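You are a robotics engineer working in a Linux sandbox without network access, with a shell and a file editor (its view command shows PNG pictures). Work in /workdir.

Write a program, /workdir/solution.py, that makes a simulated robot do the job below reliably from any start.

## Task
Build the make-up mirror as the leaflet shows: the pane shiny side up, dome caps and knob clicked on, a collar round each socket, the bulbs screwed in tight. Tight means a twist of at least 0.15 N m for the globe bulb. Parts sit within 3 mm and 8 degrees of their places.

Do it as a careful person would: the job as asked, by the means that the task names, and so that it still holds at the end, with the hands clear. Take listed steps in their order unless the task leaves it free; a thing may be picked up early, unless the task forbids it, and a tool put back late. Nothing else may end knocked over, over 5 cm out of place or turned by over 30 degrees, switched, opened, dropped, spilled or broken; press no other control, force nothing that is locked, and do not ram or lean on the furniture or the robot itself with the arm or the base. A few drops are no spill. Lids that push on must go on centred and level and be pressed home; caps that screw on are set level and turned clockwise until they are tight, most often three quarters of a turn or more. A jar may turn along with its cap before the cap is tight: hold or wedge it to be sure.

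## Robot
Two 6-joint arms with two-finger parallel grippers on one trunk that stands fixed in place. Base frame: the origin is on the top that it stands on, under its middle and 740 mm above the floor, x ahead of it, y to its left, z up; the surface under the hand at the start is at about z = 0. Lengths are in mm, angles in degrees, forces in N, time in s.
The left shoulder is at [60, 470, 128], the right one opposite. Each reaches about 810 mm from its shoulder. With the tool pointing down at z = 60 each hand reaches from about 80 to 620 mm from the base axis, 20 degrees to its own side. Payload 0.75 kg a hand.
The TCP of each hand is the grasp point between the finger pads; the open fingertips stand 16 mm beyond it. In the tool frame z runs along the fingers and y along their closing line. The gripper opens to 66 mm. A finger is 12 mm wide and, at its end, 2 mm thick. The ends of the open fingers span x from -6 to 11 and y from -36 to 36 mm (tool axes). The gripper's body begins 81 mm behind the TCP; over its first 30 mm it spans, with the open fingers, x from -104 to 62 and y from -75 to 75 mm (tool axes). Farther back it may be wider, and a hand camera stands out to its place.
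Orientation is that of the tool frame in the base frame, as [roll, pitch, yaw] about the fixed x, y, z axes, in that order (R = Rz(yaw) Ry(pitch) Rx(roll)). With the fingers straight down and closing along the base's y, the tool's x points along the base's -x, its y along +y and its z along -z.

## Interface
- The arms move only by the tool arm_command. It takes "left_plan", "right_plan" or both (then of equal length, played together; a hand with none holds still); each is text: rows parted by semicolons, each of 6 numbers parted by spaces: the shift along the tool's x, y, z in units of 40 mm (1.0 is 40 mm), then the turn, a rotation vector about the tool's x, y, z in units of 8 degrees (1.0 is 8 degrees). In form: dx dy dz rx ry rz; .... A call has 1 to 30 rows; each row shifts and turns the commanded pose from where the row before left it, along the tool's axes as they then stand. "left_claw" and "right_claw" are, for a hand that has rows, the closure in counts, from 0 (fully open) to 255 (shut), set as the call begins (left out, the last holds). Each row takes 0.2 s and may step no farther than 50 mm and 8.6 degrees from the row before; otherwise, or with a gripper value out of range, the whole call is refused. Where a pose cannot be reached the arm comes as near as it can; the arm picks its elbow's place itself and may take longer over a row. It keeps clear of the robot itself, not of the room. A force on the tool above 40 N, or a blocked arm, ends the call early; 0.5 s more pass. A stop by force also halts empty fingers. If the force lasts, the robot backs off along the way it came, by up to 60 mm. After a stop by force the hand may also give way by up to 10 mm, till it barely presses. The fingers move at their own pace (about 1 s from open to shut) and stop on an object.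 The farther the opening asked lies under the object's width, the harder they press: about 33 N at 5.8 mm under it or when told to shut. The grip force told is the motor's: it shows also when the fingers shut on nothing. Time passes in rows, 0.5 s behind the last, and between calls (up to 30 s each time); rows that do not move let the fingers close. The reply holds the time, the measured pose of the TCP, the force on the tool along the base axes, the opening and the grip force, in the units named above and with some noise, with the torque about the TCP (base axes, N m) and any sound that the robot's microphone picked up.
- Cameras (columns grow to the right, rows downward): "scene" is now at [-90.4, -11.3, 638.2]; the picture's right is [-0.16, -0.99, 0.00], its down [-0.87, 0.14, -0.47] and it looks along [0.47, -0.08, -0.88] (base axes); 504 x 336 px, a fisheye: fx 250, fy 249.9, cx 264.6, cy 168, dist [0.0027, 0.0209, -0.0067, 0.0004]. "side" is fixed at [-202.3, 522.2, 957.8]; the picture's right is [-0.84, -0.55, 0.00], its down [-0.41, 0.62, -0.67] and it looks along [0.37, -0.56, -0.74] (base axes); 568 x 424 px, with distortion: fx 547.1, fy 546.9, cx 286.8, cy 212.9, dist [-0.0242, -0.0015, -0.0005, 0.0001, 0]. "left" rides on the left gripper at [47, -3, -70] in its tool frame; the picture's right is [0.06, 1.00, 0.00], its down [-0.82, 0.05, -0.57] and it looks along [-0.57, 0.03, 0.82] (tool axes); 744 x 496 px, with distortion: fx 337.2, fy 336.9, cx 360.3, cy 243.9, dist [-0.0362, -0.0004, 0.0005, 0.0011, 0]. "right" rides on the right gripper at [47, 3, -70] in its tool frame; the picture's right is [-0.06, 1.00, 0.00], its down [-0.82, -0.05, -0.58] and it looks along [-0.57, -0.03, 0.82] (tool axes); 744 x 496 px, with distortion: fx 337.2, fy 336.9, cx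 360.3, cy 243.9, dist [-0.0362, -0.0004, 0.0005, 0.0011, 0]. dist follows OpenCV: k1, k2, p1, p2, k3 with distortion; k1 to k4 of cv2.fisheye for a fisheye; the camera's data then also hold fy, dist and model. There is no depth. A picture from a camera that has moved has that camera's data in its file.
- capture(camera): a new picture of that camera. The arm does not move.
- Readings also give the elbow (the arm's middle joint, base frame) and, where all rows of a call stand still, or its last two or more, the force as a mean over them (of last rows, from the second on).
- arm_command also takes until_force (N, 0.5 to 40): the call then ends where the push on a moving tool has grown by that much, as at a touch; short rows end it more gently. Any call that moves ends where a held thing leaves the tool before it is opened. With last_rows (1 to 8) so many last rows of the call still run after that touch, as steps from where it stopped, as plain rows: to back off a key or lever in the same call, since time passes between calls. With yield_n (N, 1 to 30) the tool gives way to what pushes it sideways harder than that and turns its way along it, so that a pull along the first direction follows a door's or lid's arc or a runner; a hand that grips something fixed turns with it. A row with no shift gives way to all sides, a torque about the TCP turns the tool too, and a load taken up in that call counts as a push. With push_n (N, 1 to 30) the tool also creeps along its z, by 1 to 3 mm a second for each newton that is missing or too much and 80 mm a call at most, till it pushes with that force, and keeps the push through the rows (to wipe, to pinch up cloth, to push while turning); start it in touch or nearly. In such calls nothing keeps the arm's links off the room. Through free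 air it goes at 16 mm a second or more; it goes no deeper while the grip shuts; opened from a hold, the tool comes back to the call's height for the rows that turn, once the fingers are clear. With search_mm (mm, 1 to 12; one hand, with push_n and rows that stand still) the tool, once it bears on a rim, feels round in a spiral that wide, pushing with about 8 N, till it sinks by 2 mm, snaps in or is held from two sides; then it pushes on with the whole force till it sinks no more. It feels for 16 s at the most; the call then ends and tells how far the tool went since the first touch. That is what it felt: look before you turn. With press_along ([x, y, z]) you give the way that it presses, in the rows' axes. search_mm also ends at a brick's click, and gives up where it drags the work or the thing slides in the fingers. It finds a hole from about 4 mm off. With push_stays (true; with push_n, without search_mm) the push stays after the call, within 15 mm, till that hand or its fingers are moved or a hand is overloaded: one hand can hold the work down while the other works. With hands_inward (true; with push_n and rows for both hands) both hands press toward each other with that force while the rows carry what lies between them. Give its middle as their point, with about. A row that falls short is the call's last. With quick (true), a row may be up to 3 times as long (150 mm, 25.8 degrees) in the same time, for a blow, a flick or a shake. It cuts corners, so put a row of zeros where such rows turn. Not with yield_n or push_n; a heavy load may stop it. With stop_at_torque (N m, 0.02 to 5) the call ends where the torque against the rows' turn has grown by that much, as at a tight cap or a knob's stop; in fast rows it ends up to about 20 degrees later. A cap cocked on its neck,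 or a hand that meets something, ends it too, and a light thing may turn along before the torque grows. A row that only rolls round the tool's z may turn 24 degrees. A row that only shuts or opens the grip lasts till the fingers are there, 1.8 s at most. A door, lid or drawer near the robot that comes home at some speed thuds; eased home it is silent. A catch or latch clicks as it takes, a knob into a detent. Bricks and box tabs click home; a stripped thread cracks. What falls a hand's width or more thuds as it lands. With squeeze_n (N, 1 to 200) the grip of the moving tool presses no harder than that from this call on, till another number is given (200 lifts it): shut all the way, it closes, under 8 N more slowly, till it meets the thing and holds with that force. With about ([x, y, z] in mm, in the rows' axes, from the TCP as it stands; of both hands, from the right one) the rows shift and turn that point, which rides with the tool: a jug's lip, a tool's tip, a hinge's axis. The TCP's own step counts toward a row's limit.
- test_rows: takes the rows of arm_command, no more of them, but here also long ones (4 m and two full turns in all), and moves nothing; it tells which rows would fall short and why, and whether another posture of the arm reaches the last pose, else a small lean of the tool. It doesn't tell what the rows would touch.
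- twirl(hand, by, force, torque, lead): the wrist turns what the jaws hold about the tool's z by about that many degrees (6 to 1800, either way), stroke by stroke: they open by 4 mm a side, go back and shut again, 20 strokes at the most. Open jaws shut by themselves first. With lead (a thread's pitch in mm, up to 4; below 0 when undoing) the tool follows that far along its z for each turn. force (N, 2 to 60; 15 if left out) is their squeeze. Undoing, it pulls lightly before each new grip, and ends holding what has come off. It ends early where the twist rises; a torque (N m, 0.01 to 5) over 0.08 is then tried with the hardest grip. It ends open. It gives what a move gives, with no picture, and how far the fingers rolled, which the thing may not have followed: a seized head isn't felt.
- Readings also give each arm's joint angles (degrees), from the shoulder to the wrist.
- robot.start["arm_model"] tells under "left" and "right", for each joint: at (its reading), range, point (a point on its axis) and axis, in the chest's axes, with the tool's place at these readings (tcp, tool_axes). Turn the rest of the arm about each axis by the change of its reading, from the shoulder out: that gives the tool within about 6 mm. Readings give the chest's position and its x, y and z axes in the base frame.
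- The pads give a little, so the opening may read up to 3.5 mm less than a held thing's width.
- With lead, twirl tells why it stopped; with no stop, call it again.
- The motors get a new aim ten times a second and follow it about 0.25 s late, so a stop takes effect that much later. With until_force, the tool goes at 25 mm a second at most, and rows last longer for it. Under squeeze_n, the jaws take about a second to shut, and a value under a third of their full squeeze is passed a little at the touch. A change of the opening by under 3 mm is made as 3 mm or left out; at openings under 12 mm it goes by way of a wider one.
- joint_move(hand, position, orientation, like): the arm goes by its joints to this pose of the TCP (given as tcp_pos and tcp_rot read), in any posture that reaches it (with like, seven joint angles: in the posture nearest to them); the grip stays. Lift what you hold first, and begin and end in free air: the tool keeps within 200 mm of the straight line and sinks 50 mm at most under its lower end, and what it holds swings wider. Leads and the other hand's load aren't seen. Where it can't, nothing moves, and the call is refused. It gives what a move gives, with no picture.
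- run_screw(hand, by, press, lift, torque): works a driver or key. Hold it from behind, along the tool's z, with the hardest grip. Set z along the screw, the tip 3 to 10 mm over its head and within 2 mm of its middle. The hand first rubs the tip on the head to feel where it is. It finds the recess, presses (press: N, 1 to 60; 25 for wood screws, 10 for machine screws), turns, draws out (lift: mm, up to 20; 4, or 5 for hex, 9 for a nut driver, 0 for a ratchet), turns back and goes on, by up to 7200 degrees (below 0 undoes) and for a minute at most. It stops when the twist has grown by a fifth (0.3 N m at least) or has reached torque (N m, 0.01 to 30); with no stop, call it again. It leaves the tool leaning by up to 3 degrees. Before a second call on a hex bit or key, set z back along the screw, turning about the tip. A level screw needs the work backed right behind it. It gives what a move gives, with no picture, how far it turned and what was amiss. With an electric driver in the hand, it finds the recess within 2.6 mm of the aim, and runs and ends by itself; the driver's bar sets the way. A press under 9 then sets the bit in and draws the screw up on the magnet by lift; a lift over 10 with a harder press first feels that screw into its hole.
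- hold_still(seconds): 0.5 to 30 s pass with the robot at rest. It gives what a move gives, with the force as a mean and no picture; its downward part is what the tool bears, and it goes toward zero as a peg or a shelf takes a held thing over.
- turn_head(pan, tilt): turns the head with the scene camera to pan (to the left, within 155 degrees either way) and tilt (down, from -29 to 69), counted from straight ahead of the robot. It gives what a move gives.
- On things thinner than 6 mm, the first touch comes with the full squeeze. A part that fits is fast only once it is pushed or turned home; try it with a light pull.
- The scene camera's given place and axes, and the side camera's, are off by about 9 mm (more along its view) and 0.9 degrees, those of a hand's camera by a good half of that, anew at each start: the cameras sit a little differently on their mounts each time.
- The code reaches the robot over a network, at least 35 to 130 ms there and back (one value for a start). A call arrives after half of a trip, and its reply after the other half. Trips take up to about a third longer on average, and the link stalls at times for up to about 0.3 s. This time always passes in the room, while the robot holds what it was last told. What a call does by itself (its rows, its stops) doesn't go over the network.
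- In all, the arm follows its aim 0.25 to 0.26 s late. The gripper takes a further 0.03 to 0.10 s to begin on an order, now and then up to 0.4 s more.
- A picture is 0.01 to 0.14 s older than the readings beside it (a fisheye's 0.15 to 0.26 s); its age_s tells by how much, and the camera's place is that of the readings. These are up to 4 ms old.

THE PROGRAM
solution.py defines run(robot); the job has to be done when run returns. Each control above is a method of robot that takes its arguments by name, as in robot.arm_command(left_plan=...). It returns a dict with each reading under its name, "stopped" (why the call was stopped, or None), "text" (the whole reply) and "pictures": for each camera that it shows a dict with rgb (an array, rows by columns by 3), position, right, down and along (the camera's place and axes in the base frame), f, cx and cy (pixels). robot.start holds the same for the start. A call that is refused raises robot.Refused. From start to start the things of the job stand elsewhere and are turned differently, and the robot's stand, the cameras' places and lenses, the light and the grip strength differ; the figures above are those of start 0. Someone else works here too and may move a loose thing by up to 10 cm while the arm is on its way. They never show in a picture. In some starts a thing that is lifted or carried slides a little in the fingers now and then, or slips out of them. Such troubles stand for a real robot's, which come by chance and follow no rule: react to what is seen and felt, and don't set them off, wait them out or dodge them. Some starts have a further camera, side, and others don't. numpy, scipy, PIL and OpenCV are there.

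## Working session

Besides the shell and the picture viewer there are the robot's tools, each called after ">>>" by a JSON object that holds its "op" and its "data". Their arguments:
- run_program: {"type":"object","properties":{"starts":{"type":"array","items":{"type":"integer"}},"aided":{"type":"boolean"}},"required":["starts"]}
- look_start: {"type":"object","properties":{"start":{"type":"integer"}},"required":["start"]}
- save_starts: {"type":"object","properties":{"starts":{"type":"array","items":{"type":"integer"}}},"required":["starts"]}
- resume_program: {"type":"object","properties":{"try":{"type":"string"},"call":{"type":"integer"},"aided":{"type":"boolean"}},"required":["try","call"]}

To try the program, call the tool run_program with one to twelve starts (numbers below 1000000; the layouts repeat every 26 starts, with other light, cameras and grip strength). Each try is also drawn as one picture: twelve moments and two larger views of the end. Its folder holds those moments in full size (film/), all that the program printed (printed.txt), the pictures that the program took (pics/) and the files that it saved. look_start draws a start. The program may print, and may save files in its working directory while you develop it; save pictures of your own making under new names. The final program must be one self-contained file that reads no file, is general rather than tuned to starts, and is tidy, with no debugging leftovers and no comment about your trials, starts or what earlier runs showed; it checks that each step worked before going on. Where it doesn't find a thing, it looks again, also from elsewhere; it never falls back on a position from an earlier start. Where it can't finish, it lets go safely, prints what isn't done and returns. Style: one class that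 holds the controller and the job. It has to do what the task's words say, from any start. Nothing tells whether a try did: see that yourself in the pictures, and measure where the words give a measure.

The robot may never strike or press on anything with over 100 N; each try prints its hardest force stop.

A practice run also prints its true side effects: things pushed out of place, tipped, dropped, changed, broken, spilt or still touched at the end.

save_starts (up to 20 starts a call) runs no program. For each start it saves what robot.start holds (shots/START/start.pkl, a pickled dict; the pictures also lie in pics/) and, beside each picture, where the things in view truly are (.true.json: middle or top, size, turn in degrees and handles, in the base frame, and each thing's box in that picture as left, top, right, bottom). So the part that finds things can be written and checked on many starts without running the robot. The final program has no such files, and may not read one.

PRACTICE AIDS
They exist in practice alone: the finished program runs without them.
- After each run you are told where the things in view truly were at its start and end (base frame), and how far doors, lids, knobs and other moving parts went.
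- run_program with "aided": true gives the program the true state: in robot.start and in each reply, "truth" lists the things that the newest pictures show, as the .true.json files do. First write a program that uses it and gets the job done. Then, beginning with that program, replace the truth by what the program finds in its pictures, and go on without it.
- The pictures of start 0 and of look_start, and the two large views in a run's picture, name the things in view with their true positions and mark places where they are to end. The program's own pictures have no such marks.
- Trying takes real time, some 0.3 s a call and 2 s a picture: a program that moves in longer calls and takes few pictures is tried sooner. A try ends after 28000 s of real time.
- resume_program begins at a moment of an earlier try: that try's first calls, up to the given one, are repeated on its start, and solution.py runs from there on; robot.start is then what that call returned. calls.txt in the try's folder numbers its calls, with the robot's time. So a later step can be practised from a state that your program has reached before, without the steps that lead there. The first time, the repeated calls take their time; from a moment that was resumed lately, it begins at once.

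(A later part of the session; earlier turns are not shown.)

```bash
cd /workdir && ls -la . src exp dev runs && wc -l src/*.py
```

```text
.:
total 180
drwxr-xr-x 10 agent agent  4096 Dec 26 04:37 .
drwxr-xr-x 22 root  root   4096 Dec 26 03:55 ..
-rw-r--r--  1 agent agent   298 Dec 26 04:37 build.py
drwxr-xr-x  3 agent agent  4096 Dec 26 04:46 dev
drwxr-xr-x  2 agent agent  4096 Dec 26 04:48 exp
-rw-r--r--  1 agent agent 63398 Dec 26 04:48 mirror.py
drwxr-xr-x  2 agent agent  4096 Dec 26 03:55 pics
drwxr-xr-x 18 agent agent  4096 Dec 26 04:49 runs
drwxr-xr-x 28 agent agent  4096 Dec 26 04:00 shots
-rw-r--r--  1 agent agent 67905 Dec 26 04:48 solution.py
drwxr-xr-x  2 agent agent  4096 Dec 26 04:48 src
drwxr-xr-x  3 agent agent  4096 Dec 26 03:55 start0
drwxr-xr-x  2 agent agent  4096 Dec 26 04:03 tmp

dev:
total 102208
drwxr-xr-x  3 agent agent      4096 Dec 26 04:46 .
drwxr-xr-x 10 agent agent      4096 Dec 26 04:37 ..
-rw-r--r--  1 agent agent       532 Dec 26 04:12 G.pkl
drwxr-xr-x  2 agent agent      4096 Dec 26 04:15 __pycache__
-rw-r--r--  1 agent agent      1135 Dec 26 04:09 a1.py
-rw-r--r--  1 agent agent      2692 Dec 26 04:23 a10.py
-rw-r--r--  1 agent agent      2114 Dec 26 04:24 a11.py
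-rw-r--r--  1 agent agent      3703 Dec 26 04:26 a12.py
-rw-r--r--  1 agent agent      4648 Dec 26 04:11 a2.py
-rw-r--r--  1 agent agent      1455 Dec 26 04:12 a3.py
-rw-r--r--  1 agent agent       780 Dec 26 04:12 a4.py
-rw-r--r--  1 agent agent      1653 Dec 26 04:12 a5.py
-rw-r--r--  1 agent agent      1030 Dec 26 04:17 a6.py
-rw-r--r--  1 agent agent       587 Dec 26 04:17 a7.py
-rw-r--r--  1 agent agent       644 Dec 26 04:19 a8.py
-rw-r--r--  1 agent agent       345 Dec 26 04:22 a9.py
-rw-r--r--  1 agent agent       951 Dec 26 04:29 b1.py
-rw-r--r--  1 agent agent       377 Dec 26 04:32 b2.py
-rw-r--r--  1 agent agent      2122 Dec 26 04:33 b3.py
-rw-r--r--  1 agent agent    428032 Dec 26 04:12 ba.pkl
-rw-r--r--  1 agent agent      1856 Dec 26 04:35 c1.py
-rw-r--r--  1 agent agent      1238 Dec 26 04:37 c2.py
-rw-r--r--  1 agent agent       784 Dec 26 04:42 c3.py
-rw-r--r--  1 agent agent       839 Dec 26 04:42 c4.py
-rw-r--r--  1 agent agent      1406 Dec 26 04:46 k1.py
-rw-r--r--  1 agent agent      2043 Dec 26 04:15 kin.py
-rw-r--r--  1 agent agent       705 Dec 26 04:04 rec.py
-rw-r--r--  1 agent agent      1995 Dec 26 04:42 replay.py
-rw-r--r--  1 agent agent      2192 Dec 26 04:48 tail.py
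-rw-r--r--  1 agent agent 104100518 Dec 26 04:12 views.pkl
-rw-r--r--  1 agent agent      4724 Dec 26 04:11 vis.py

exp:
total 20
drwxr-xr-x  2 agent agent 4096 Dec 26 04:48 .
drwxr-xr-x 10 agent agent 4096 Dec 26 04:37 ..
-rw-r--r--  1 agent agent 2312 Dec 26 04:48 ins.py
-rw-r--r--  1 agent agent 1213 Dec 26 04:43 keep.py
-rw-r--r--  1 agent agent  244 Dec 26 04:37 prep.py

runs:
total 72
drwxr-xr-x 18 agent agent 4096 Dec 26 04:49 .
drwxr-xr-x 10 agent agent 4096 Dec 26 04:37 ..
drwxr-xr-x  4 agent agent 4096 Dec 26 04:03 003_start0
drwxr-xr-x  4 agent agent 4096 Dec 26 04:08 004_start17
drwxr-xr-x  4 agent agent 4096 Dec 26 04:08 004_start6
drwxr-xr-x  4 agent agent 4096 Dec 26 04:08 004_start7
drwxr-xr-x  4 agent agent 4096 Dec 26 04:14 005_start6
drwxr-xr-x  4 agent agent 4096 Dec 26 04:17 006_start6
drwxr-xr-x  4 agent agent 4096 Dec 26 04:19 007_start6
drwxr-xr-x  4 agent agent 4096 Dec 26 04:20 008_start6
drwxr-xr-x  4 agent agent 4096 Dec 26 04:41 009_start0
drwxr-xr-x  4 agent agent 4096 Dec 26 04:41 009_start11
drwxr-xr-x  4 agent agent 4096 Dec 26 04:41 009_start24
drwxr-xr-x  4 agent agent 4096 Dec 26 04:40 009_start6
drwxr-xr-x  4 agent agent 4096 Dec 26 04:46 010_start0
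drwxr-xr-x  4 agent agent 4096 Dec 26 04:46 010_start6
drwxr-xr-x  4 agent agent 4096 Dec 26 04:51 011_start17
drwxr-xr-x  4 agent agent 4096 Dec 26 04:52 011_start6

src:
total 84
drwxr-xr-x  2 agent agent  4096 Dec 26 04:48 .
drwxr-xr-x 10 agent agent  4096 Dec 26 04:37 ..
-rw-r--r--  1 agent agent 12340 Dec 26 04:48 a_geometry.py
-rw-r--r--  1 agent agent 15009 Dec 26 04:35 b_vision.py
-rw-r--r--  1 agent agent 12489 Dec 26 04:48 c_motion.py
-rw-r--r--  1 agent agent 15182 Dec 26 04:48 d_seeing.py
-rw-r--r--  1 agent agent  8069 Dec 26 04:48 e_parts.py
-rw-r--r--  1 agent agent   309 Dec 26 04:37 z_job.py
  270 src/a_geometry.py
  292 src/b_vision.py
  238 src/c_motion.py
  259 src/d_seeing.py
  138 src/e_parts.py
   14 src/z_job.py
 1211 total
```

```bash
cd /workdir && cat src/a_geometry.py
```

```text
"""Builds the make-up mirror: pane, dome caps, knob, socket collars and bulbs, in the leaflet's order.

The arms' readings are some degrees off, so each arm first calibrates itself on pictures of the mirror frame.
Things are then located by fitting their outlines to the hand cameras' pictures, before each grasp and again
in the hand. Poses are 4 x 4 matrices in the base frame; lengths are in mm and angles in degrees.
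"""
import itertools
from types import SimpleNamespace as Record

import cv2
import numpy as np
from numpy.linalg import inv, norm

# ---- The things of the job. Round parts have their origin on their axis, with z up when they are fitted. ----

BOARD_TOP, BORDER_TOP, STANDOFF_TOP, SOCKET_TOP, PIN_TOP, SHAFT_TOP, RACK_TOP, REST_TOP = 32, 35, 48, 50, 62, 47, 24, 30
FRAME_HALF, BOARD_HALF, BORDER_WIDTH = np.array([175, 130]), np.array([163, 118]), 10.6
PANE_HALF, PANE_THICKNESS, RACK_HALF = np.array([85, 90]), 5, np.array([64, 103])
LEAFLET_HALF_WIDTH, LEAFLET_LEAN, LEAFLET_TOP = 210, np.tan(np.radians(30)), 290
HOLES = np.array([(x, y) for x in (-66, 66) for y in (-71, 71)])
PANE_SEAT = np.array([0, 18])
STUDS, SHAFT = HOLES + PANE_SEAT, np.array([0, -98])
SOCKETS = np.array([(x, y) for x in (-130, 130) for y in (80, 0, -80)])
BULB_LENGTH = 57.5  # from the middle of the globe to the end of the base

# outline: convex pieces as (radius, height) rings; entry: height of the origin where the part meets its seat.
CAP = Record(name="dome cap", colour="gold", radius=9, height=16, seats=STUDS, entry=PIN_TOP, seated=53,
             outline=[[(9, 0), (9, 10.8), (7.4, 13), (4, 16)]])
KNOB = Record(name="knob", colour="dark", radius=12, height=18, seats=[SHAFT], entry=SHAFT_TOP, seated=35,
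              outline=[[(12, 0), (12, 17), (11, 18)]])
COLLAR = Record(name="collar", colour="gold", radius=18, height=16, seats=SOCKETS, entry=SOCKET_TOP,
                seated=BOARD_TOP, outline=[[(18, 0), (18, 16)]])
BULB = Record(name="bulb", colour="white", radius=22.5, height=22.5, seats=SOCKETS, entry=SOCKET_TOP + BULB_LENGTH,
              seated=94, outline=[[(18.1, -13.8), (13.7, -27.9)], [(13.7, -27.9), (12.8, -38.4), (11.1, -42.1)],
                                  [(6.5, -42.1), (6.5, -BULB_LENGTH)]])
KINDS = (CAP, KNOB, COLLAR, BULB)

# ---- The robot. Joints: waist, shoulder, elbow, forearm roll, wrist pitch, wrist roll. ----

UPPER_ARM, FOREARM, HAND = np.array([59.55, 0, 300]), 300, 199.8
STRAIGHTEST_ELBOW = 27
JOINT_RANGE = np.array([(-75.5, -70, STRAIGHTEST_ELBOW - 6, -165, 14, -171), (61, 66, 158, 165, 123, 171)])  # left arm
MIRRORED = np.array([-1, 1, 1, -1, 1, -1])
OPEN_WIDTH = 66
HOVER = 45  # how far short of a grasp the last look is taken
FINGER_CORNERS = np.array([(8.8, -33.1, 15.7), (-0.95, -32.7, 14.7), (8.8, 33.1, 15.7), (-0.95, 32.7, 14.7)])
# Cuts through a finger, from its tip: z, least and most x, inner and outer face beyond half the opening.
FINGER_CUTS = [(15.7, -1, 9, 0, 2), (-22, -12, 15, 2.2, 20), (-50, -20, 20, 3.5, 30), (-61, -24, 30, 3, 31),
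               (-72, -24, 30, 3, 31)]
# Balls (x, y, z, radius) that cover a finger, with y beyond half the opening, and the rest of the gripper.
FINGER_BALLS = np.array([(1, 1, 13.5, 2.2), (7, 1, 13.5, 2.2), (0, 2, 6, 4), (7, 2, 6, 4), (3, 4, -4, 7.5),
                         (2, 6, -16, 11), (1, 11, -33, 17), (3, 14, -60, 25)])
BODY_BALLS = np.array([(x, y, -95, 21) for x in (-17, 10) for y in (-60, -30, 0, 30, 60)]
                      + [(52, 0, -79, 17), (35, 0, -92, 14), (-45, 0, -130, 22), (-82, 0, -124, 34),
                         (-5, 0, -135, 38), (0, 0, -200, 40)])


# ---- Geometry ----

def spin(axis, angle):
    """Rotation matrices about a coordinate axis."""
    angle = np.radians(angle)
    i, j = (axis + 1) % 3, (axis + 2) % 3
    R = np.zeros(np.shape(angle) + (3, 3))
    R[..., axis, axis] = 1
    R[..., i, i] = R[..., j, j] = np.cos(angle)
    R[..., j, i], R[..., i, j] = np.sin(angle), -np.sin(angle)
    return R


def pose(R=np.eye(3), at=(0, 0, 0)):
    R, at = np.asarray(R, float), np.asarray(at, float)
    M = np.zeros(np.broadcast_shapes(R.shape[:-2], at.shape[:-1]) + (4, 4))
    M[..., :3, :3], M[..., :3, 3], M[..., 3, 3] = R, at, 1
    return M


def shift(x, y, z):
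    return pose(at=(x, y, z))


def lifted(M, height):
    return shift(0, 0, height) @ M


def carry(M, points):
    """Points (or one point) of a body, given the body's pose or poses."""
    points = np.asarray(points, float)
    if points.ndim == 1:
        return M[..., :3, :3] @ points + M[..., :3, 3]
    return points @ np.swapaxes(M[..., :3, :3], -1, -2) + M[..., None, :3, 3]


def twist(v):
    """The pose of a shift and a rotation vector."""
    return pose(cv2.Rodrigues(np.radians(np.asarray(v[3:], float)))[0], v[:3])


def untwist(M):
    w = np.stack([M[..., 2, 1] - M[..., 1, 2], M[..., 0, 2] - M[..., 2, 0], M[..., 1, 0] - M[..., 0, 1]], -1) / 2
    sine = norm(w, axis=-1) + 1e-12
    angle = np.degrees(np.arctan2(sine, (M[..., 0, 0] + M[..., 1, 1] + M[..., 2, 2] - 1) / 2))
    return np.concatenate([M[..., :3, 3], w * (angle / sine)[..., None]], -1)


def unit(v):
    return v / (norm(v, axis=-1, keepdims=True) + 1e-12)


def bearing(v):
    return np.degrees(np.arctan2(v[..., 1], v[..., 0]))


def lean_of(M):
    """The angle between a pose's z axis and the vertical."""
    return np.degrees(np.arccos(np.clip(M[..., 2, 2], -1, 1)))


def flat(M, height=0):
    return pose(spin(2, bearing(M[:3, 0])), (M[0, 3], M[1, 3], height))


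def tool_turn(heading, tilt):
    """The tool with a level closing line: the camera faces the heading and the fingers lean that way by tilt."""
    return spin(2, heading) @ spin(1, 180 - np.asarray(tilt))


def tool_poses(point, offset, headings, tilts):
    """Tool poses that bring the tool's point `offset` to `point`, and the tilt of each."""
    heading, tilt = (a.ravel() for a in np.meshgrid(headings, tilts))
    R = tool_turn(heading, tilt)
    return pose(R, point - R @ np.asarray(offset, float)), tilt


def turn_onto(a, b):
    """The least rotation that brings the direction a onto b."""
    axis = np.cross(a, b)
    return cv2.Rodrigues(unit(axis) * np.arctan2(norm(axis), a @ b))[0]


def placements(grip, point, lean, headings=range(0, 360, 10)):
    """Tool poses that bring a held part's origin to a point with its axis leaning so, the closing line about level."""
    tilts = np.arange(-85, 86)
    off = abs(lean_of(tool_turn(0, tilts) @ grip[:3, :3]) - lean)
    R = tool_turn(0, tilts[(off + 0.1 * abs(tilts)).argmin()])
    axis = R @ grip[:3, 2]
    R = spin(2, np.array(headings)) @ turn_onto(axis, spin(2, bearing(axis)) @ spin(1, lean)[:, 2]) @ R
    return pose(R, point - R @ grip[:3, 3])


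def ring(radius, centre, count=32):
    angle = np.arange(count) * 2 * np.pi / count
    return np.asarray(centre, float) + radius * np.stack([np.cos(angle), np.sin(angle), 0 * angle], 1)


def solve(misfit, x, steps, scale=np.inf):
    """Gauss-Newton with a unit prior on x; misfits well over `scale` count little."""
    for _ in range(steps):
        r = misfit(x)
        J = np.stack([(misfit(x + 1e-3 * e) - r) / 1e-3 for e in np.eye(len(x))], 1)
        weighted = J.T / (1 + (r / scale) ** 2)
        x = x - np.linalg.solve(weighted @ J + np.eye(len(x)), weighted @ r + x)
    return x


def block(M, half, top, rounding=0, bottom=-100, lean=0):
    """An obstacle: an upright rounded box about a pose, which may lean along the pose's x."""
    return M[0, 3], M[1, 3], np.radians(bearing(M[:3, 0])), half[0], half[1], rounding, bottom, top, lean


def post(at, radius, top, lean=0):
    return block(shift(at[0], at[1], 0), (0, 0), top, radius, lean=lean)


def distance_to(blocks, points):
    """The signed distance from each point to the nearest obstacle."""
    x, y, yaw, half_x, half_y, rounding, bottom, top, lean = np.array(blocks, np.float32).T
    points = points.astype(np.float32)
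    dx, dy, z = points[..., 0, None] - x, points[..., 1, None] - y, points[..., 2, None]
    a = abs(dx * np.cos(yaw) + dy * np.sin(yaw) - lean * z) - half_x
    b = abs(dy * np.cos(yaw) - dx * np.sin(yaw)) - half_y
    side = np.sqrt(np.maximum(a, 0) ** 2 + np.maximum(b, 0) ** 2) + np.minimum(np.maximum(a, b), 0) - rounding
    side, over = side / np.sqrt(1 + lean ** 2), np.maximum(z - top, bottom - z)
    return (np.sqrt(np.maximum(side, 0) ** 2 + np.maximum(over, 0) ** 2) + np.minimum(np.maximum(side, over), 0)).min(-1)


def block_points(obstacle):
    """Points on an obstacle's surface whose hull is the obstacle."""
    x, y, yaw, half_x, half_y, rounding, bottom, top, lean = obstacle
    edge = ring(1, (0, 0, 0), 12) @ spin(2, 15)
    edge = rounding * edge + np.sign(edge) * (half_x, half_y, 0)
    edge = np.vstack([edge, (edge + np.roll(edge, 1, 0)) / 2])
    points = np.vstack([edge + (lean * z, 0, z) for z in np.linspace(max(bottom, 0), top, 3)])
    return carry(pose(spin(2, np.degrees(yaw)), (x, y, 0)), points)


def part_blocks(kind, M):
    """A loose or fitted part as obstacles."""
    if kind is BULB:
        balls = [(0, 22.5), (-32, 14), (-52, 8)]
    elif M[2, 2] > 0.9:
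        return [post(M[:3, 3], kind.radius, M[2, 3] + kind.height)]
    else:
        balls = [(kind.height / 2, kind.radius + 2)]
    return [post(at, radius, at[2] + radius) for z, radius in balls for at in [carry(M, (0, 0, z))]]


# ---- Arm model, in axes at the shoulder ----

def forward(q):
    """The tool's pose, the elbow and the wrist for joint angles."""
    q = np.moveaxis(np.asarray(q, float), -1, 0)
    upper = spin(2, q[0]) @ spin(1, q[1])
    fore = upper @ spin(1, q[2] - 90)
    hand = fore @ spin(0, q[3]) @ spin(1, q[4]) @ spin(0, q[5])
    elbow = upper @ UPPER_ARM
    wrist = elbow + FOREARM * fore[..., 0]
    return pose(hand @ spin(1, 90), wrist + HAND * hand[..., 0]), elbow, wrist


def backward(M):
    """Joint angles for tool poses, with the elbow up and the wrist bent forward; NaN where out of reach."""
    wrist = M[..., :3, 3] - HAND * M[..., :3, 2]
    upper, span = norm(UPPER_ARM), norm(wrist, axis=-1)
    crook = np.degrees(np.arctan2(UPPER_ARM[0], UPPER_ARM[2]))
    with np.errstate(invalid="ignore"):
        shoulder = np.degrees(np.arccos(wrist[..., 2] / span)
                              - np.arccos((upper ** 2 + span ** 2 - FOREARM ** 2) / (2 * upper * span))) - crook
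        elbow = np.degrees(np.arccos((span ** 2 - upper ** 2 - FOREARM ** 2) / (2 * upper * FOREARM))) + crook
    waist = bearing(wrist)
    W = spin(1, 90 - shoulder - elbow) @ spin(2, -waist) @ M[..., :3, :3] @ spin(1, -90)
    return np.stack([waist, shoulder, elbow, np.degrees(np.arctan2(W[..., 1, 0], -W[..., 2, 0])),
                     np.degrees(np.arccos(np.clip(W[..., 0, 0], -1, 1))),
                     np.degrees(np.arctan2(W[..., 0, 1], W[..., 0, 2]))], -1)


def joint_lag(q, sense):
    """How far the command has to lead the soft joints, by their load and the sense in which each last moved."""
    tool, elbow, wrist = forward(q)
    hand = carry(tool, (-15, 0, -110))
    outward = spin(2, q[0])[:, 0] / 1000
    on_shoulder = (hand / 2 + (wrist + elbow) / 4) @ outward
    on_elbow = (0.7 * hand + 0.15 * wrist - 0.85 * elbow) @ outward
    forearm = unit(wrist - elbow)
    axes = np.array([forearm, unit(np.cross(forearm, tool[:3, 2]))])
    on_wrist = np.cross(hand - wrist, axes)[:, 2] / 1000
    sag = np.r_[0, 2.7 * on_shoulder, 1.85 * on_elbow, 2.3 * on_wrist, 0]
    return sense * (0.08, 0.15 + 1.35 * on_shoulder, 0.35, 0.12, 0.13, 0.15) - sag


def rows_between(poses):
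    """The steps from pose to pose in the units of arm_command, each cut up to fit a row."""
    rows = []
    for start, end in zip(poses, poses[1:]):
        step = untwist(inv(start) @ end)
        count = int(max(norm(step[:3]) / 49, norm(step[3:]) / 8.4)) + 1
        stops = np.array([twist(step * i / count) for i in range(count + 1)])
        rows += list(untwist(inv(stops[:-1]) @ stops[1:]) / (40, 40, 40, 8, 8, 8))
    return rows


# What the robot's own controller keeps the grippers out of, by its readings.
KEEP_OUT = [post((60, 470), 113, 165), post((60, -470), 113, 165), post((0, 0), 55, 700, lean=-0.03)]


def gripper_balls(width):
    finger = FINGER_BALLS + (0, width / 2, 0, 0)
    return np.vstack([finger, finger * (1, -1, 1, 1), BODY_BALLS])
```

```bash
cd /workdir && cat src/b_vision.py
```

```text
# ---- Pictures ----

def ramp(value, start, end):
    return np.clip((value - start) / (end - start), 0, 1)


def colours(picture):
    """The smoothed picture, its brightness, and how red and how yellow it is."""
    image = cv2.GaussianBlur(picture["rgb"].astype(np.float32), (0, 0), 0.7) + 6
    r, g, b = cv2.split(image)
    return image, (r + g + b) / 3, np.log(r / g), np.log(g / b)


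def colour_cast(picture):
    """How far a camera's colours are off, judged by the green table."""
    _, light, red, yellow = colours(picture)
    lit = light > 80
    table = lit & (red < np.percentile(red[lit], 8) + 0.04)
    return float(np.median(red[table])) + 0.145, float(np.median(yellow[table])) - 0.16


def camera_pose(picture):
    u, _, v = np.linalg.svd(np.array([picture["right"], picture["down"], picture["along"]]).T)
    return pose(u @ v, picture["position"])


def make_view(picture, cast, camera):
    """A picture with its lens, its pose and a soft mask for each colour of the job."""
    image, light, red, yellow = colours(picture)
    red, yellow = red - cast[0], yellow - cast[1]
    pale = ramp(yellow, 0.36, 0.24) * ramp(light, 50, 70)
    green, pink = ramp(red, -0.04, -0.12), ramp(red, 0.14, 0.24) * pale
    known = ((green + pink) * pale)[::4, ::4] > 0.8
    light = light / (np.median((light / (1 + 0.45 * pink))[::4, ::4][known]) if known.sum() > 200 else 140)
    plain = (1 - green) * ramp(red, 0.24, 0.14) * ramp(yellow, 0.6, 0.4)
    masks = dict(green=green, pink=pink, plain=plain, gold=ramp(yellow, 0.4, 0.8) * ramp(red, -0.1, 0.05),
                 wood=ramp(yellow, 0.2, 0.3) * ramp(yellow, 0.8, 0.6) * ramp(red, 0.08, 0.18),
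                 white=plain * ramp(light, 0.65, 1.05), bright=np.minimum(light, 2),
                 dark=np.maximum(ramp(light, 0.55, 0.3), ramp(light, 0.85, 0.55) * plain))
    return Record(image=image, masks=masks, pose=camera, hidden=np.zeros(light.shape, np.uint8),
                  focal=np.array([picture["f"], picture["fy"]]), centre=np.array([picture["cx"], picture["cy"]]),
                  lens=np.array(picture["dist"], float), fisheye=picture["model"] == "fisheye")


def pixels(view, points):
    """Where points in the camera's axes are seen."""
    k = view.lens
    if view.fisheye:
        radius = norm(points[..., :2], axis=-1) + 1e-9
        angle = np.arctan2(radius, points[..., 2])
        bent = angle * np.polyval([k[3], k[2], k[1], k[0], 1], angle ** 2)
        return points[..., :2] * (bent / radius)[..., None] * view.focal + view.centre
    xy = points[..., :2] / np.maximum(points[..., 2:], 1)
    x, y = xy[..., 0], xy[..., 1]
    r2 = np.minimum(x * x + y * y, 4)
    gain = 1 + r2 * (k[0] + r2 * (k[1] + r2 * k[4])) + np.clip(2 * k[2] * y + 2 * k[3] * x, -0.1, 0.1)
    return (xy * gain[..., None] + r2[..., None] * (k[3], k[2])) * view.focal + view.centre


def project(view, points, M=np.eye(4)):
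    return pixels(view, carry(inv(view.pose) @ M, points))


def sight(view, pixel):
    """The direction in which a hand camera sees a pixel."""
    K = np.array([[view.focal[0], 0, view.centre[0]], [0, view.focal[1], view.centre[1]], [0, 0, 1]])
    xy = cv2.undistortPoints(np.array([[pixel]], float), K, view.lens).ravel()
    return view.pose[:3, :3] @ unit(np.r_[xy, 1])


def sample(image, at, outside=None):
    at = np.clip(at, -9999, 9999).astype(np.float32)
    border = dict(borderMode=cv2.BORDER_REPLICATE) if outside is None else dict(borderValue=outside)
    return cv2.remap(image, at[..., 0], at[..., 1], cv2.INTER_LINEAR, **border)


def paint(view, mask, points, margin=0):
    """Fill the outline of a convex body into a mask."""
    seen = carry(inv(view.pose), points)
    seen = seen[seen[:, 2] > 5]
    if len(seen) > 2:
        hull = cv2.convexHull(np.clip(pixels(view, seen), -9999, 9999).round().astype(np.int32))
        cv2.fillConvexPoly(mask, hull, 1)
        if margin:
            cv2.polylines(mask, [hull], True, 1, 2 * margin)


def in_view(view, at):
    return sample(view.hidden, at[None], 1)[0] == 0


def search_from_above(view, image, height, half, yaws, rim=16):
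    """The pose of the level rectangle that stands out best in a signed image, and its score (2 at best)."""
    grid = np.stack(np.meshgrid(np.arange(-100, 800, 4.), np.arange(-800, 800, 4.), [height], indexing="ij"), -1)[:, :, 0]
    seen = carry(inv(view.pose), grid)
    above = sample(image * (view.hidden == 0), pixels(view, seen), 0) * (seen[..., 2] > 20)
    reach = np.arange(-(int(norm(half) + rim) // 4 + 2), int(norm(half) + rim) // 4 + 3) * 4.
    offsets = np.stack(np.meshgrid(reach, reach, indexing="ij"), -1)
    best = (-np.inf, None)
    for yaw in yaws:
        beyond = (abs(offsets @ spin(2, yaw)[:2, :2]) - half).max(-1)
        inside, band, around = beyond < 0, (beyond < 0) & (beyond > -rim), (beyond > 0) & (beyond < rim)
        template = (inside / inside.sum() + band / band.sum()) / 2 - around / around.sum()
        score = cv2.filter2D(above, -1, template.astype(np.float32), borderType=cv2.BORDER_CONSTANT)
        spot = np.unravel_index(score.argmax(), score.shape)
        if score[spot] > best[0]:
            best = (score[spot], pose(spin(2, yaw), grid[spot] * (1, 1, 0)))
    return best[1], best[0]


# ---- Outlines. A trace is (points of a body, points a little along the edge, points off the body, colour). ----

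def line_trace(start, end, outward, colour, count=30):
    start, end = np.asarray(start, float), np.asarray(end, float)
    points = start + (np.arange(count)[:, None] + 0.5) / count * (end - start)
    return points, points + 0.1 * unit(end - start), points + 0.1 * np.asarray(outward), colour


def ring_trace(radius, centre, outward, colour, count=24):
    points = ring(radius, centre, count)
    spoke = 0.1 * unit(points - centre)
    return points, points + np.cross((0, 0, 1), spoke), points + outward * spoke, colour


def hull_traces(view, M, pieces, shades):
    """The silhouette of a body that is made of convex pieces."""
    seen = [project(view, piece, M) for piece in pieces]
    hulls = [cv2.convexHull(at.astype(np.float32), returnPoints=False)[:, 0] for at in seen]
    traces = []
    for i, (piece, colour) in enumerate(zip(pieces, shades)):
        loop = np.r_[hulls[i], hulls[i][0]]
        length = np.r_[0, np.cumsum(norm(np.diff(seen[i][loop], axis=0), axis=1))] + 1e-9
        stops = np.linspace(0, length[-1], int(np.clip(length[-1] / 2.5, 16, 64)), endpoint=False)
        points, ahead, behind = (np.stack([np.interp((stops + d) % length[-1], length, c) for c in piece[loop].T], 1)
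                                 for d in (0, 0.7, -0.7))
        at, free = project(view, points, M), np.ones(len(points), bool)
        for j in set(range(len(pieces))) - {i}:
            corners = seen[j][hulls[j]]
            normal = unit(np.roll(corners, -1, 0) - corners) @ [[0, -1], [1, 0]]
            free &= (at @ normal.T - (corners * normal).sum(1)).max(1) > 0.3
        away = points + 0.1 * unit(points - piece.mean(0))
        traces.append((points[free], (points + ahead - behind)[free], away[free], colour))
    return traces


def part_pieces(view, M, kind):
    pieces = [np.vstack([ring(radius, (0, 0, z)) for radius, z in piece]) for piece in kind.outline]
    if kind is BULB:
        eye = carry(inv(M), view.pose[:3, 3])
        share = min(kind.radius / norm(eye), 0.9)
        facing = spin(2, bearing(eye)) @ spin(1, np.degrees(np.arccos(unit(eye)[2])))
        pieces.insert(0, kind.radius * ring(np.sqrt(1 - share ** 2), (0, 0, share), 48) @ facing.T)
    return pieces


def part_traces(view, M, kind):
    pieces = part_pieces(view, M, kind)
    traces = hull_traces(view, M, pieces, ["white"] * 3 + [None] if kind is BULB else [kind.colour])
    if kind is COLLAR and len(traces[0][0]) > 40:
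        upper = kind.height * (carry(inv(M), view.pose[:3, 3])[2] > 0)
        traces.append(ring_trace(12.5, np.array([0, 0, upper]), -1, None))
    return traces


def globe_traces(view, M):
    return hull_traces(view, M, part_pieces(view, M, BULB)[:1], ["white"])


def frame_traces(view, M, bare=True):
    """The frame's gold border and sockets, and the standoffs while no pane hides them."""
    eye, traces = carry(inv(M), view.pose[:3, 3]), []
    for axis, side, (outward, extra) in itertools.product((0, 1), (-1, 1), ((-1, 0), (1, BORDER_WIDTH))):
        across, along = side * np.eye(3)[axis], np.eye(3)[1 - axis] * BOARD_HALF[1 - axis]
        middle = across * (BOARD_HALF[axis] + extra) + (0, 0, BORDER_TOP)
        if (eye - middle) @ across * outward < 0:
            traces.append(line_trace(middle - along, middle + along, across * outward, "gold", 40))
    for socket in SOCKETS:
        top = np.r_[socket, SOCKET_TOP]
        rim = ring_trace(11, top, 1, "white")
        far = ((rim[0] - top) * (eye - rim[0])).sum(1) < 0
        traces += [ring_trace(7.3, top, -1, "bright"), (rim[0][far], rim[1][far], rim[2][far], "white")]
    for stud in STUDS if bare else []:
        standoff = np.vstack([ring(8, np.r_[stud, z]) for z in (BOARD_TOP, STANDOFF_TOP)])
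        traces += hull_traces(view, M, [standoff], ["gold"])
    return traces


def pane_traces(view, M):
    """The outline of the pane's shiny face and of its holes."""
    traces = [ring_trace(4.5, np.r_[hole, PANE_THICKNESS], -1, "plain", 16) for hole in HOLES]
    for axis, side in itertools.product((0, 1), (-1, 1)):
        across, along = side * np.eye(3)[axis], np.eye(3)[1 - axis] * PANE_HALF[1 - axis]
        middle = across * PANE_HALF[axis] + (0, 0, PANE_THICKNESS)
        traces.append(line_trace(middle - along, middle + along, across, "plain"))
    return traces


def find_edges(view, at, normal, colour, reach):
    """Along each normal, the nearest clear edge at which the colour ends; also whether there is one."""
    steps = np.arange(-reach - 2, reach + 2.01, 0.5)
    line = at[:, None] + normal[:, None] * steps[:, None]
    seen = sample(view.image, line)
    change = norm(seen[:, 5:-3] - seen[:, 3:-5], axis=2)
    steps, score = steps[4:-4], change * (sample(view.hidden, line[:, 4:-4], 1) == 0)
    if colour:
        mask = sample(view.masks[colour], line)
        drop = mask[:, :-8] - mask[:, 8:]
        score = score * np.minimum(drop, 1) * (drop > 0.2)
    score = score * np.exp(-0.6 * (steps / reach) ** 2)
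    row, best = np.arange(len(at)), np.clip(score.argmax(1), 2, len(steps) - 3)
    best = best + np.argmax([change[row, best + d] for d in (-1, 0, 1)], 0) - 1
    before, peak, after = (change[row, best + d] for d in (-1, 0, 1))
    offset = steps[best] + np.clip((before - after) / np.minimum(before - 2 * peak + after, -1e-6), -2, 2) / 4
    return at + normal * offset[:, None], (score.max(1) > 1.5) & (peak >= before) & (peak >= after)


def fit(view, traces_of, start, spread, reaches, pivot=None):
    """Move a body from `start` until its outline lies on the picture's edges.

    spread: how far it may be off along and about the axes of `pivot` (the base's, at the body, if not given).
    Gives the pose, how many outline points agree, and their share of those in view and of all.
    """
    pivot = pose(at=start[:3, 3]) if pivot is None else pivot
    spread, back, x = np.asarray(spread, float), inv(pivot) @ start, np.zeros(6)
    result = Record(pose=start, count=0, share=0, whole=0)
    for reach in reaches:
        M, matches, total, visible = pivot @ twist(x * spread) @ back, [], 0, 0
        for points, ahead, away, colour in traces_of(view, M):
            if not len(points):
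                continue
            at = project(view, points, M)
            free = in_view(view, at) & (carry(inv(view.pose) @ M, points)[:, 2] > 30)
            total, visible = total + len(at), visible + free.sum()
            if free.any():
                normal = unit(project(view, ahead, M) - at) @ [[0, -1], [1, 0]]
                normal *= np.sign((normal * (project(view, away, M) - at)).sum(1))[:, None]
                found, clear = find_edges(view, at[free], normal[free], colour, reach)
                matches.append((points[free][clear], found[clear], normal[free][clear]))
        if sum(len(match[0]) for match in matches) < 6:
            return Record(pose=start, count=0, share=0, whole=0)
        points, found, normal = (np.concatenate(column) for column in zip(*matches))

        def misfit(y):
            return ((project(view, points, pivot @ twist(y * spread) @ back) - found) * normal).sum(1)

        x = solve(misfit, x, 3, reach / 4)
        count = (abs(misfit(x)) < 0.9).sum()
        result = Record(pose=pivot @ twist(x * spread) @ back, count=count, share=count / visible, whole=count / total)
    return result


def overlap(view, M, kind, image):
    """The sum of a signed image over a part's silhouette."""
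    hulls = [cv2.convexHull(np.clip(project(view, piece, M), -999, 1999).round().astype(np.int32))
             for piece in part_pieces(view, M, kind)]
    corners = np.vstack(hulls)[:, 0]
    low = np.clip(corners.min(0), 0, np.array(image.shape[::-1]) - 1)
    patch = image[low[1]:max(corners[:, 1].max(), low[1]) + 1, low[0]:max(corners[:, 0].max(), low[0]) + 1]
    mask = np.zeros(patch.shape, np.uint8)
    for hull in hulls:
        cv2.fillConvexPoly(mask, (hull - low).astype(np.int32), 1)
    return float((patch * mask).sum())


def finger_corners(brightest):
    """The pixels of FINGER_CORNERS, from the brightest that each pixel was in several pictures."""
    large = cv2.resize(brightest, None, fx=3, fy=3, interpolation=cv2.INTER_LINEAR)
    gap = np.median(large[450:900, 960:1260])
    outlines = cv2.findContours((large < (gap + 46) / 2).astype(np.uint8), cv2.RETR_EXTERNAL, cv2.CHAIN_APPROX_NONE)[0]
    fingers = sorted(sorted(outlines, key=cv2.contourArea)[-2:], key=lambda outline: outline[:, 0, 0].mean())
    corners = []
    for outline, inward in zip(fingers, (1, -1)):
        edge = (outline[:, 0] - 1) / 3
        first, second = edge[(edge @ (inward, -1)).argmax()], edge[(edge @ (inward, 0.08)).argmax()]
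        a, b, tip = norm(edge - first, axis=1), norm(edge - second, axis=1), norm(first - second)
        lines = []
        for near in (a > 7) & (a < 40) & (b > tip), (a > 3) & (b > 3) & (a + b < tip + 2), (b > 4) & (b < 40) & (a > tip):
            if near.sum() < 5:
                return None
            dx, dy, x, y = cv2.fitLine(edge[near].astype(np.float32), cv2.DIST_HUBER, 0, 0.01, 0.01).ravel()
            lines.append((dy, -dx, dx * y - dy * x))
        corners += [point[:2] / point[2] for point in (np.cross(lines[0], lines[1]), np.cross(lines[1], lines[2]))]
    return np.array(corners) if len(corners) == 4 else None


def finger_pieces(width):
    """Convex pieces that cover both fingers, in the tool's axes."""
    cuts = [[(x, y + width / 2, z) for x in (low, high) for y in (inner, outer)]
            for z, low, high, inner, outer in FINGER_CUTS]
    return [np.array(a + b) * (1, side, 1) for a, b in zip(cuts, cuts[1:]) for side in (-1, 1)]
```

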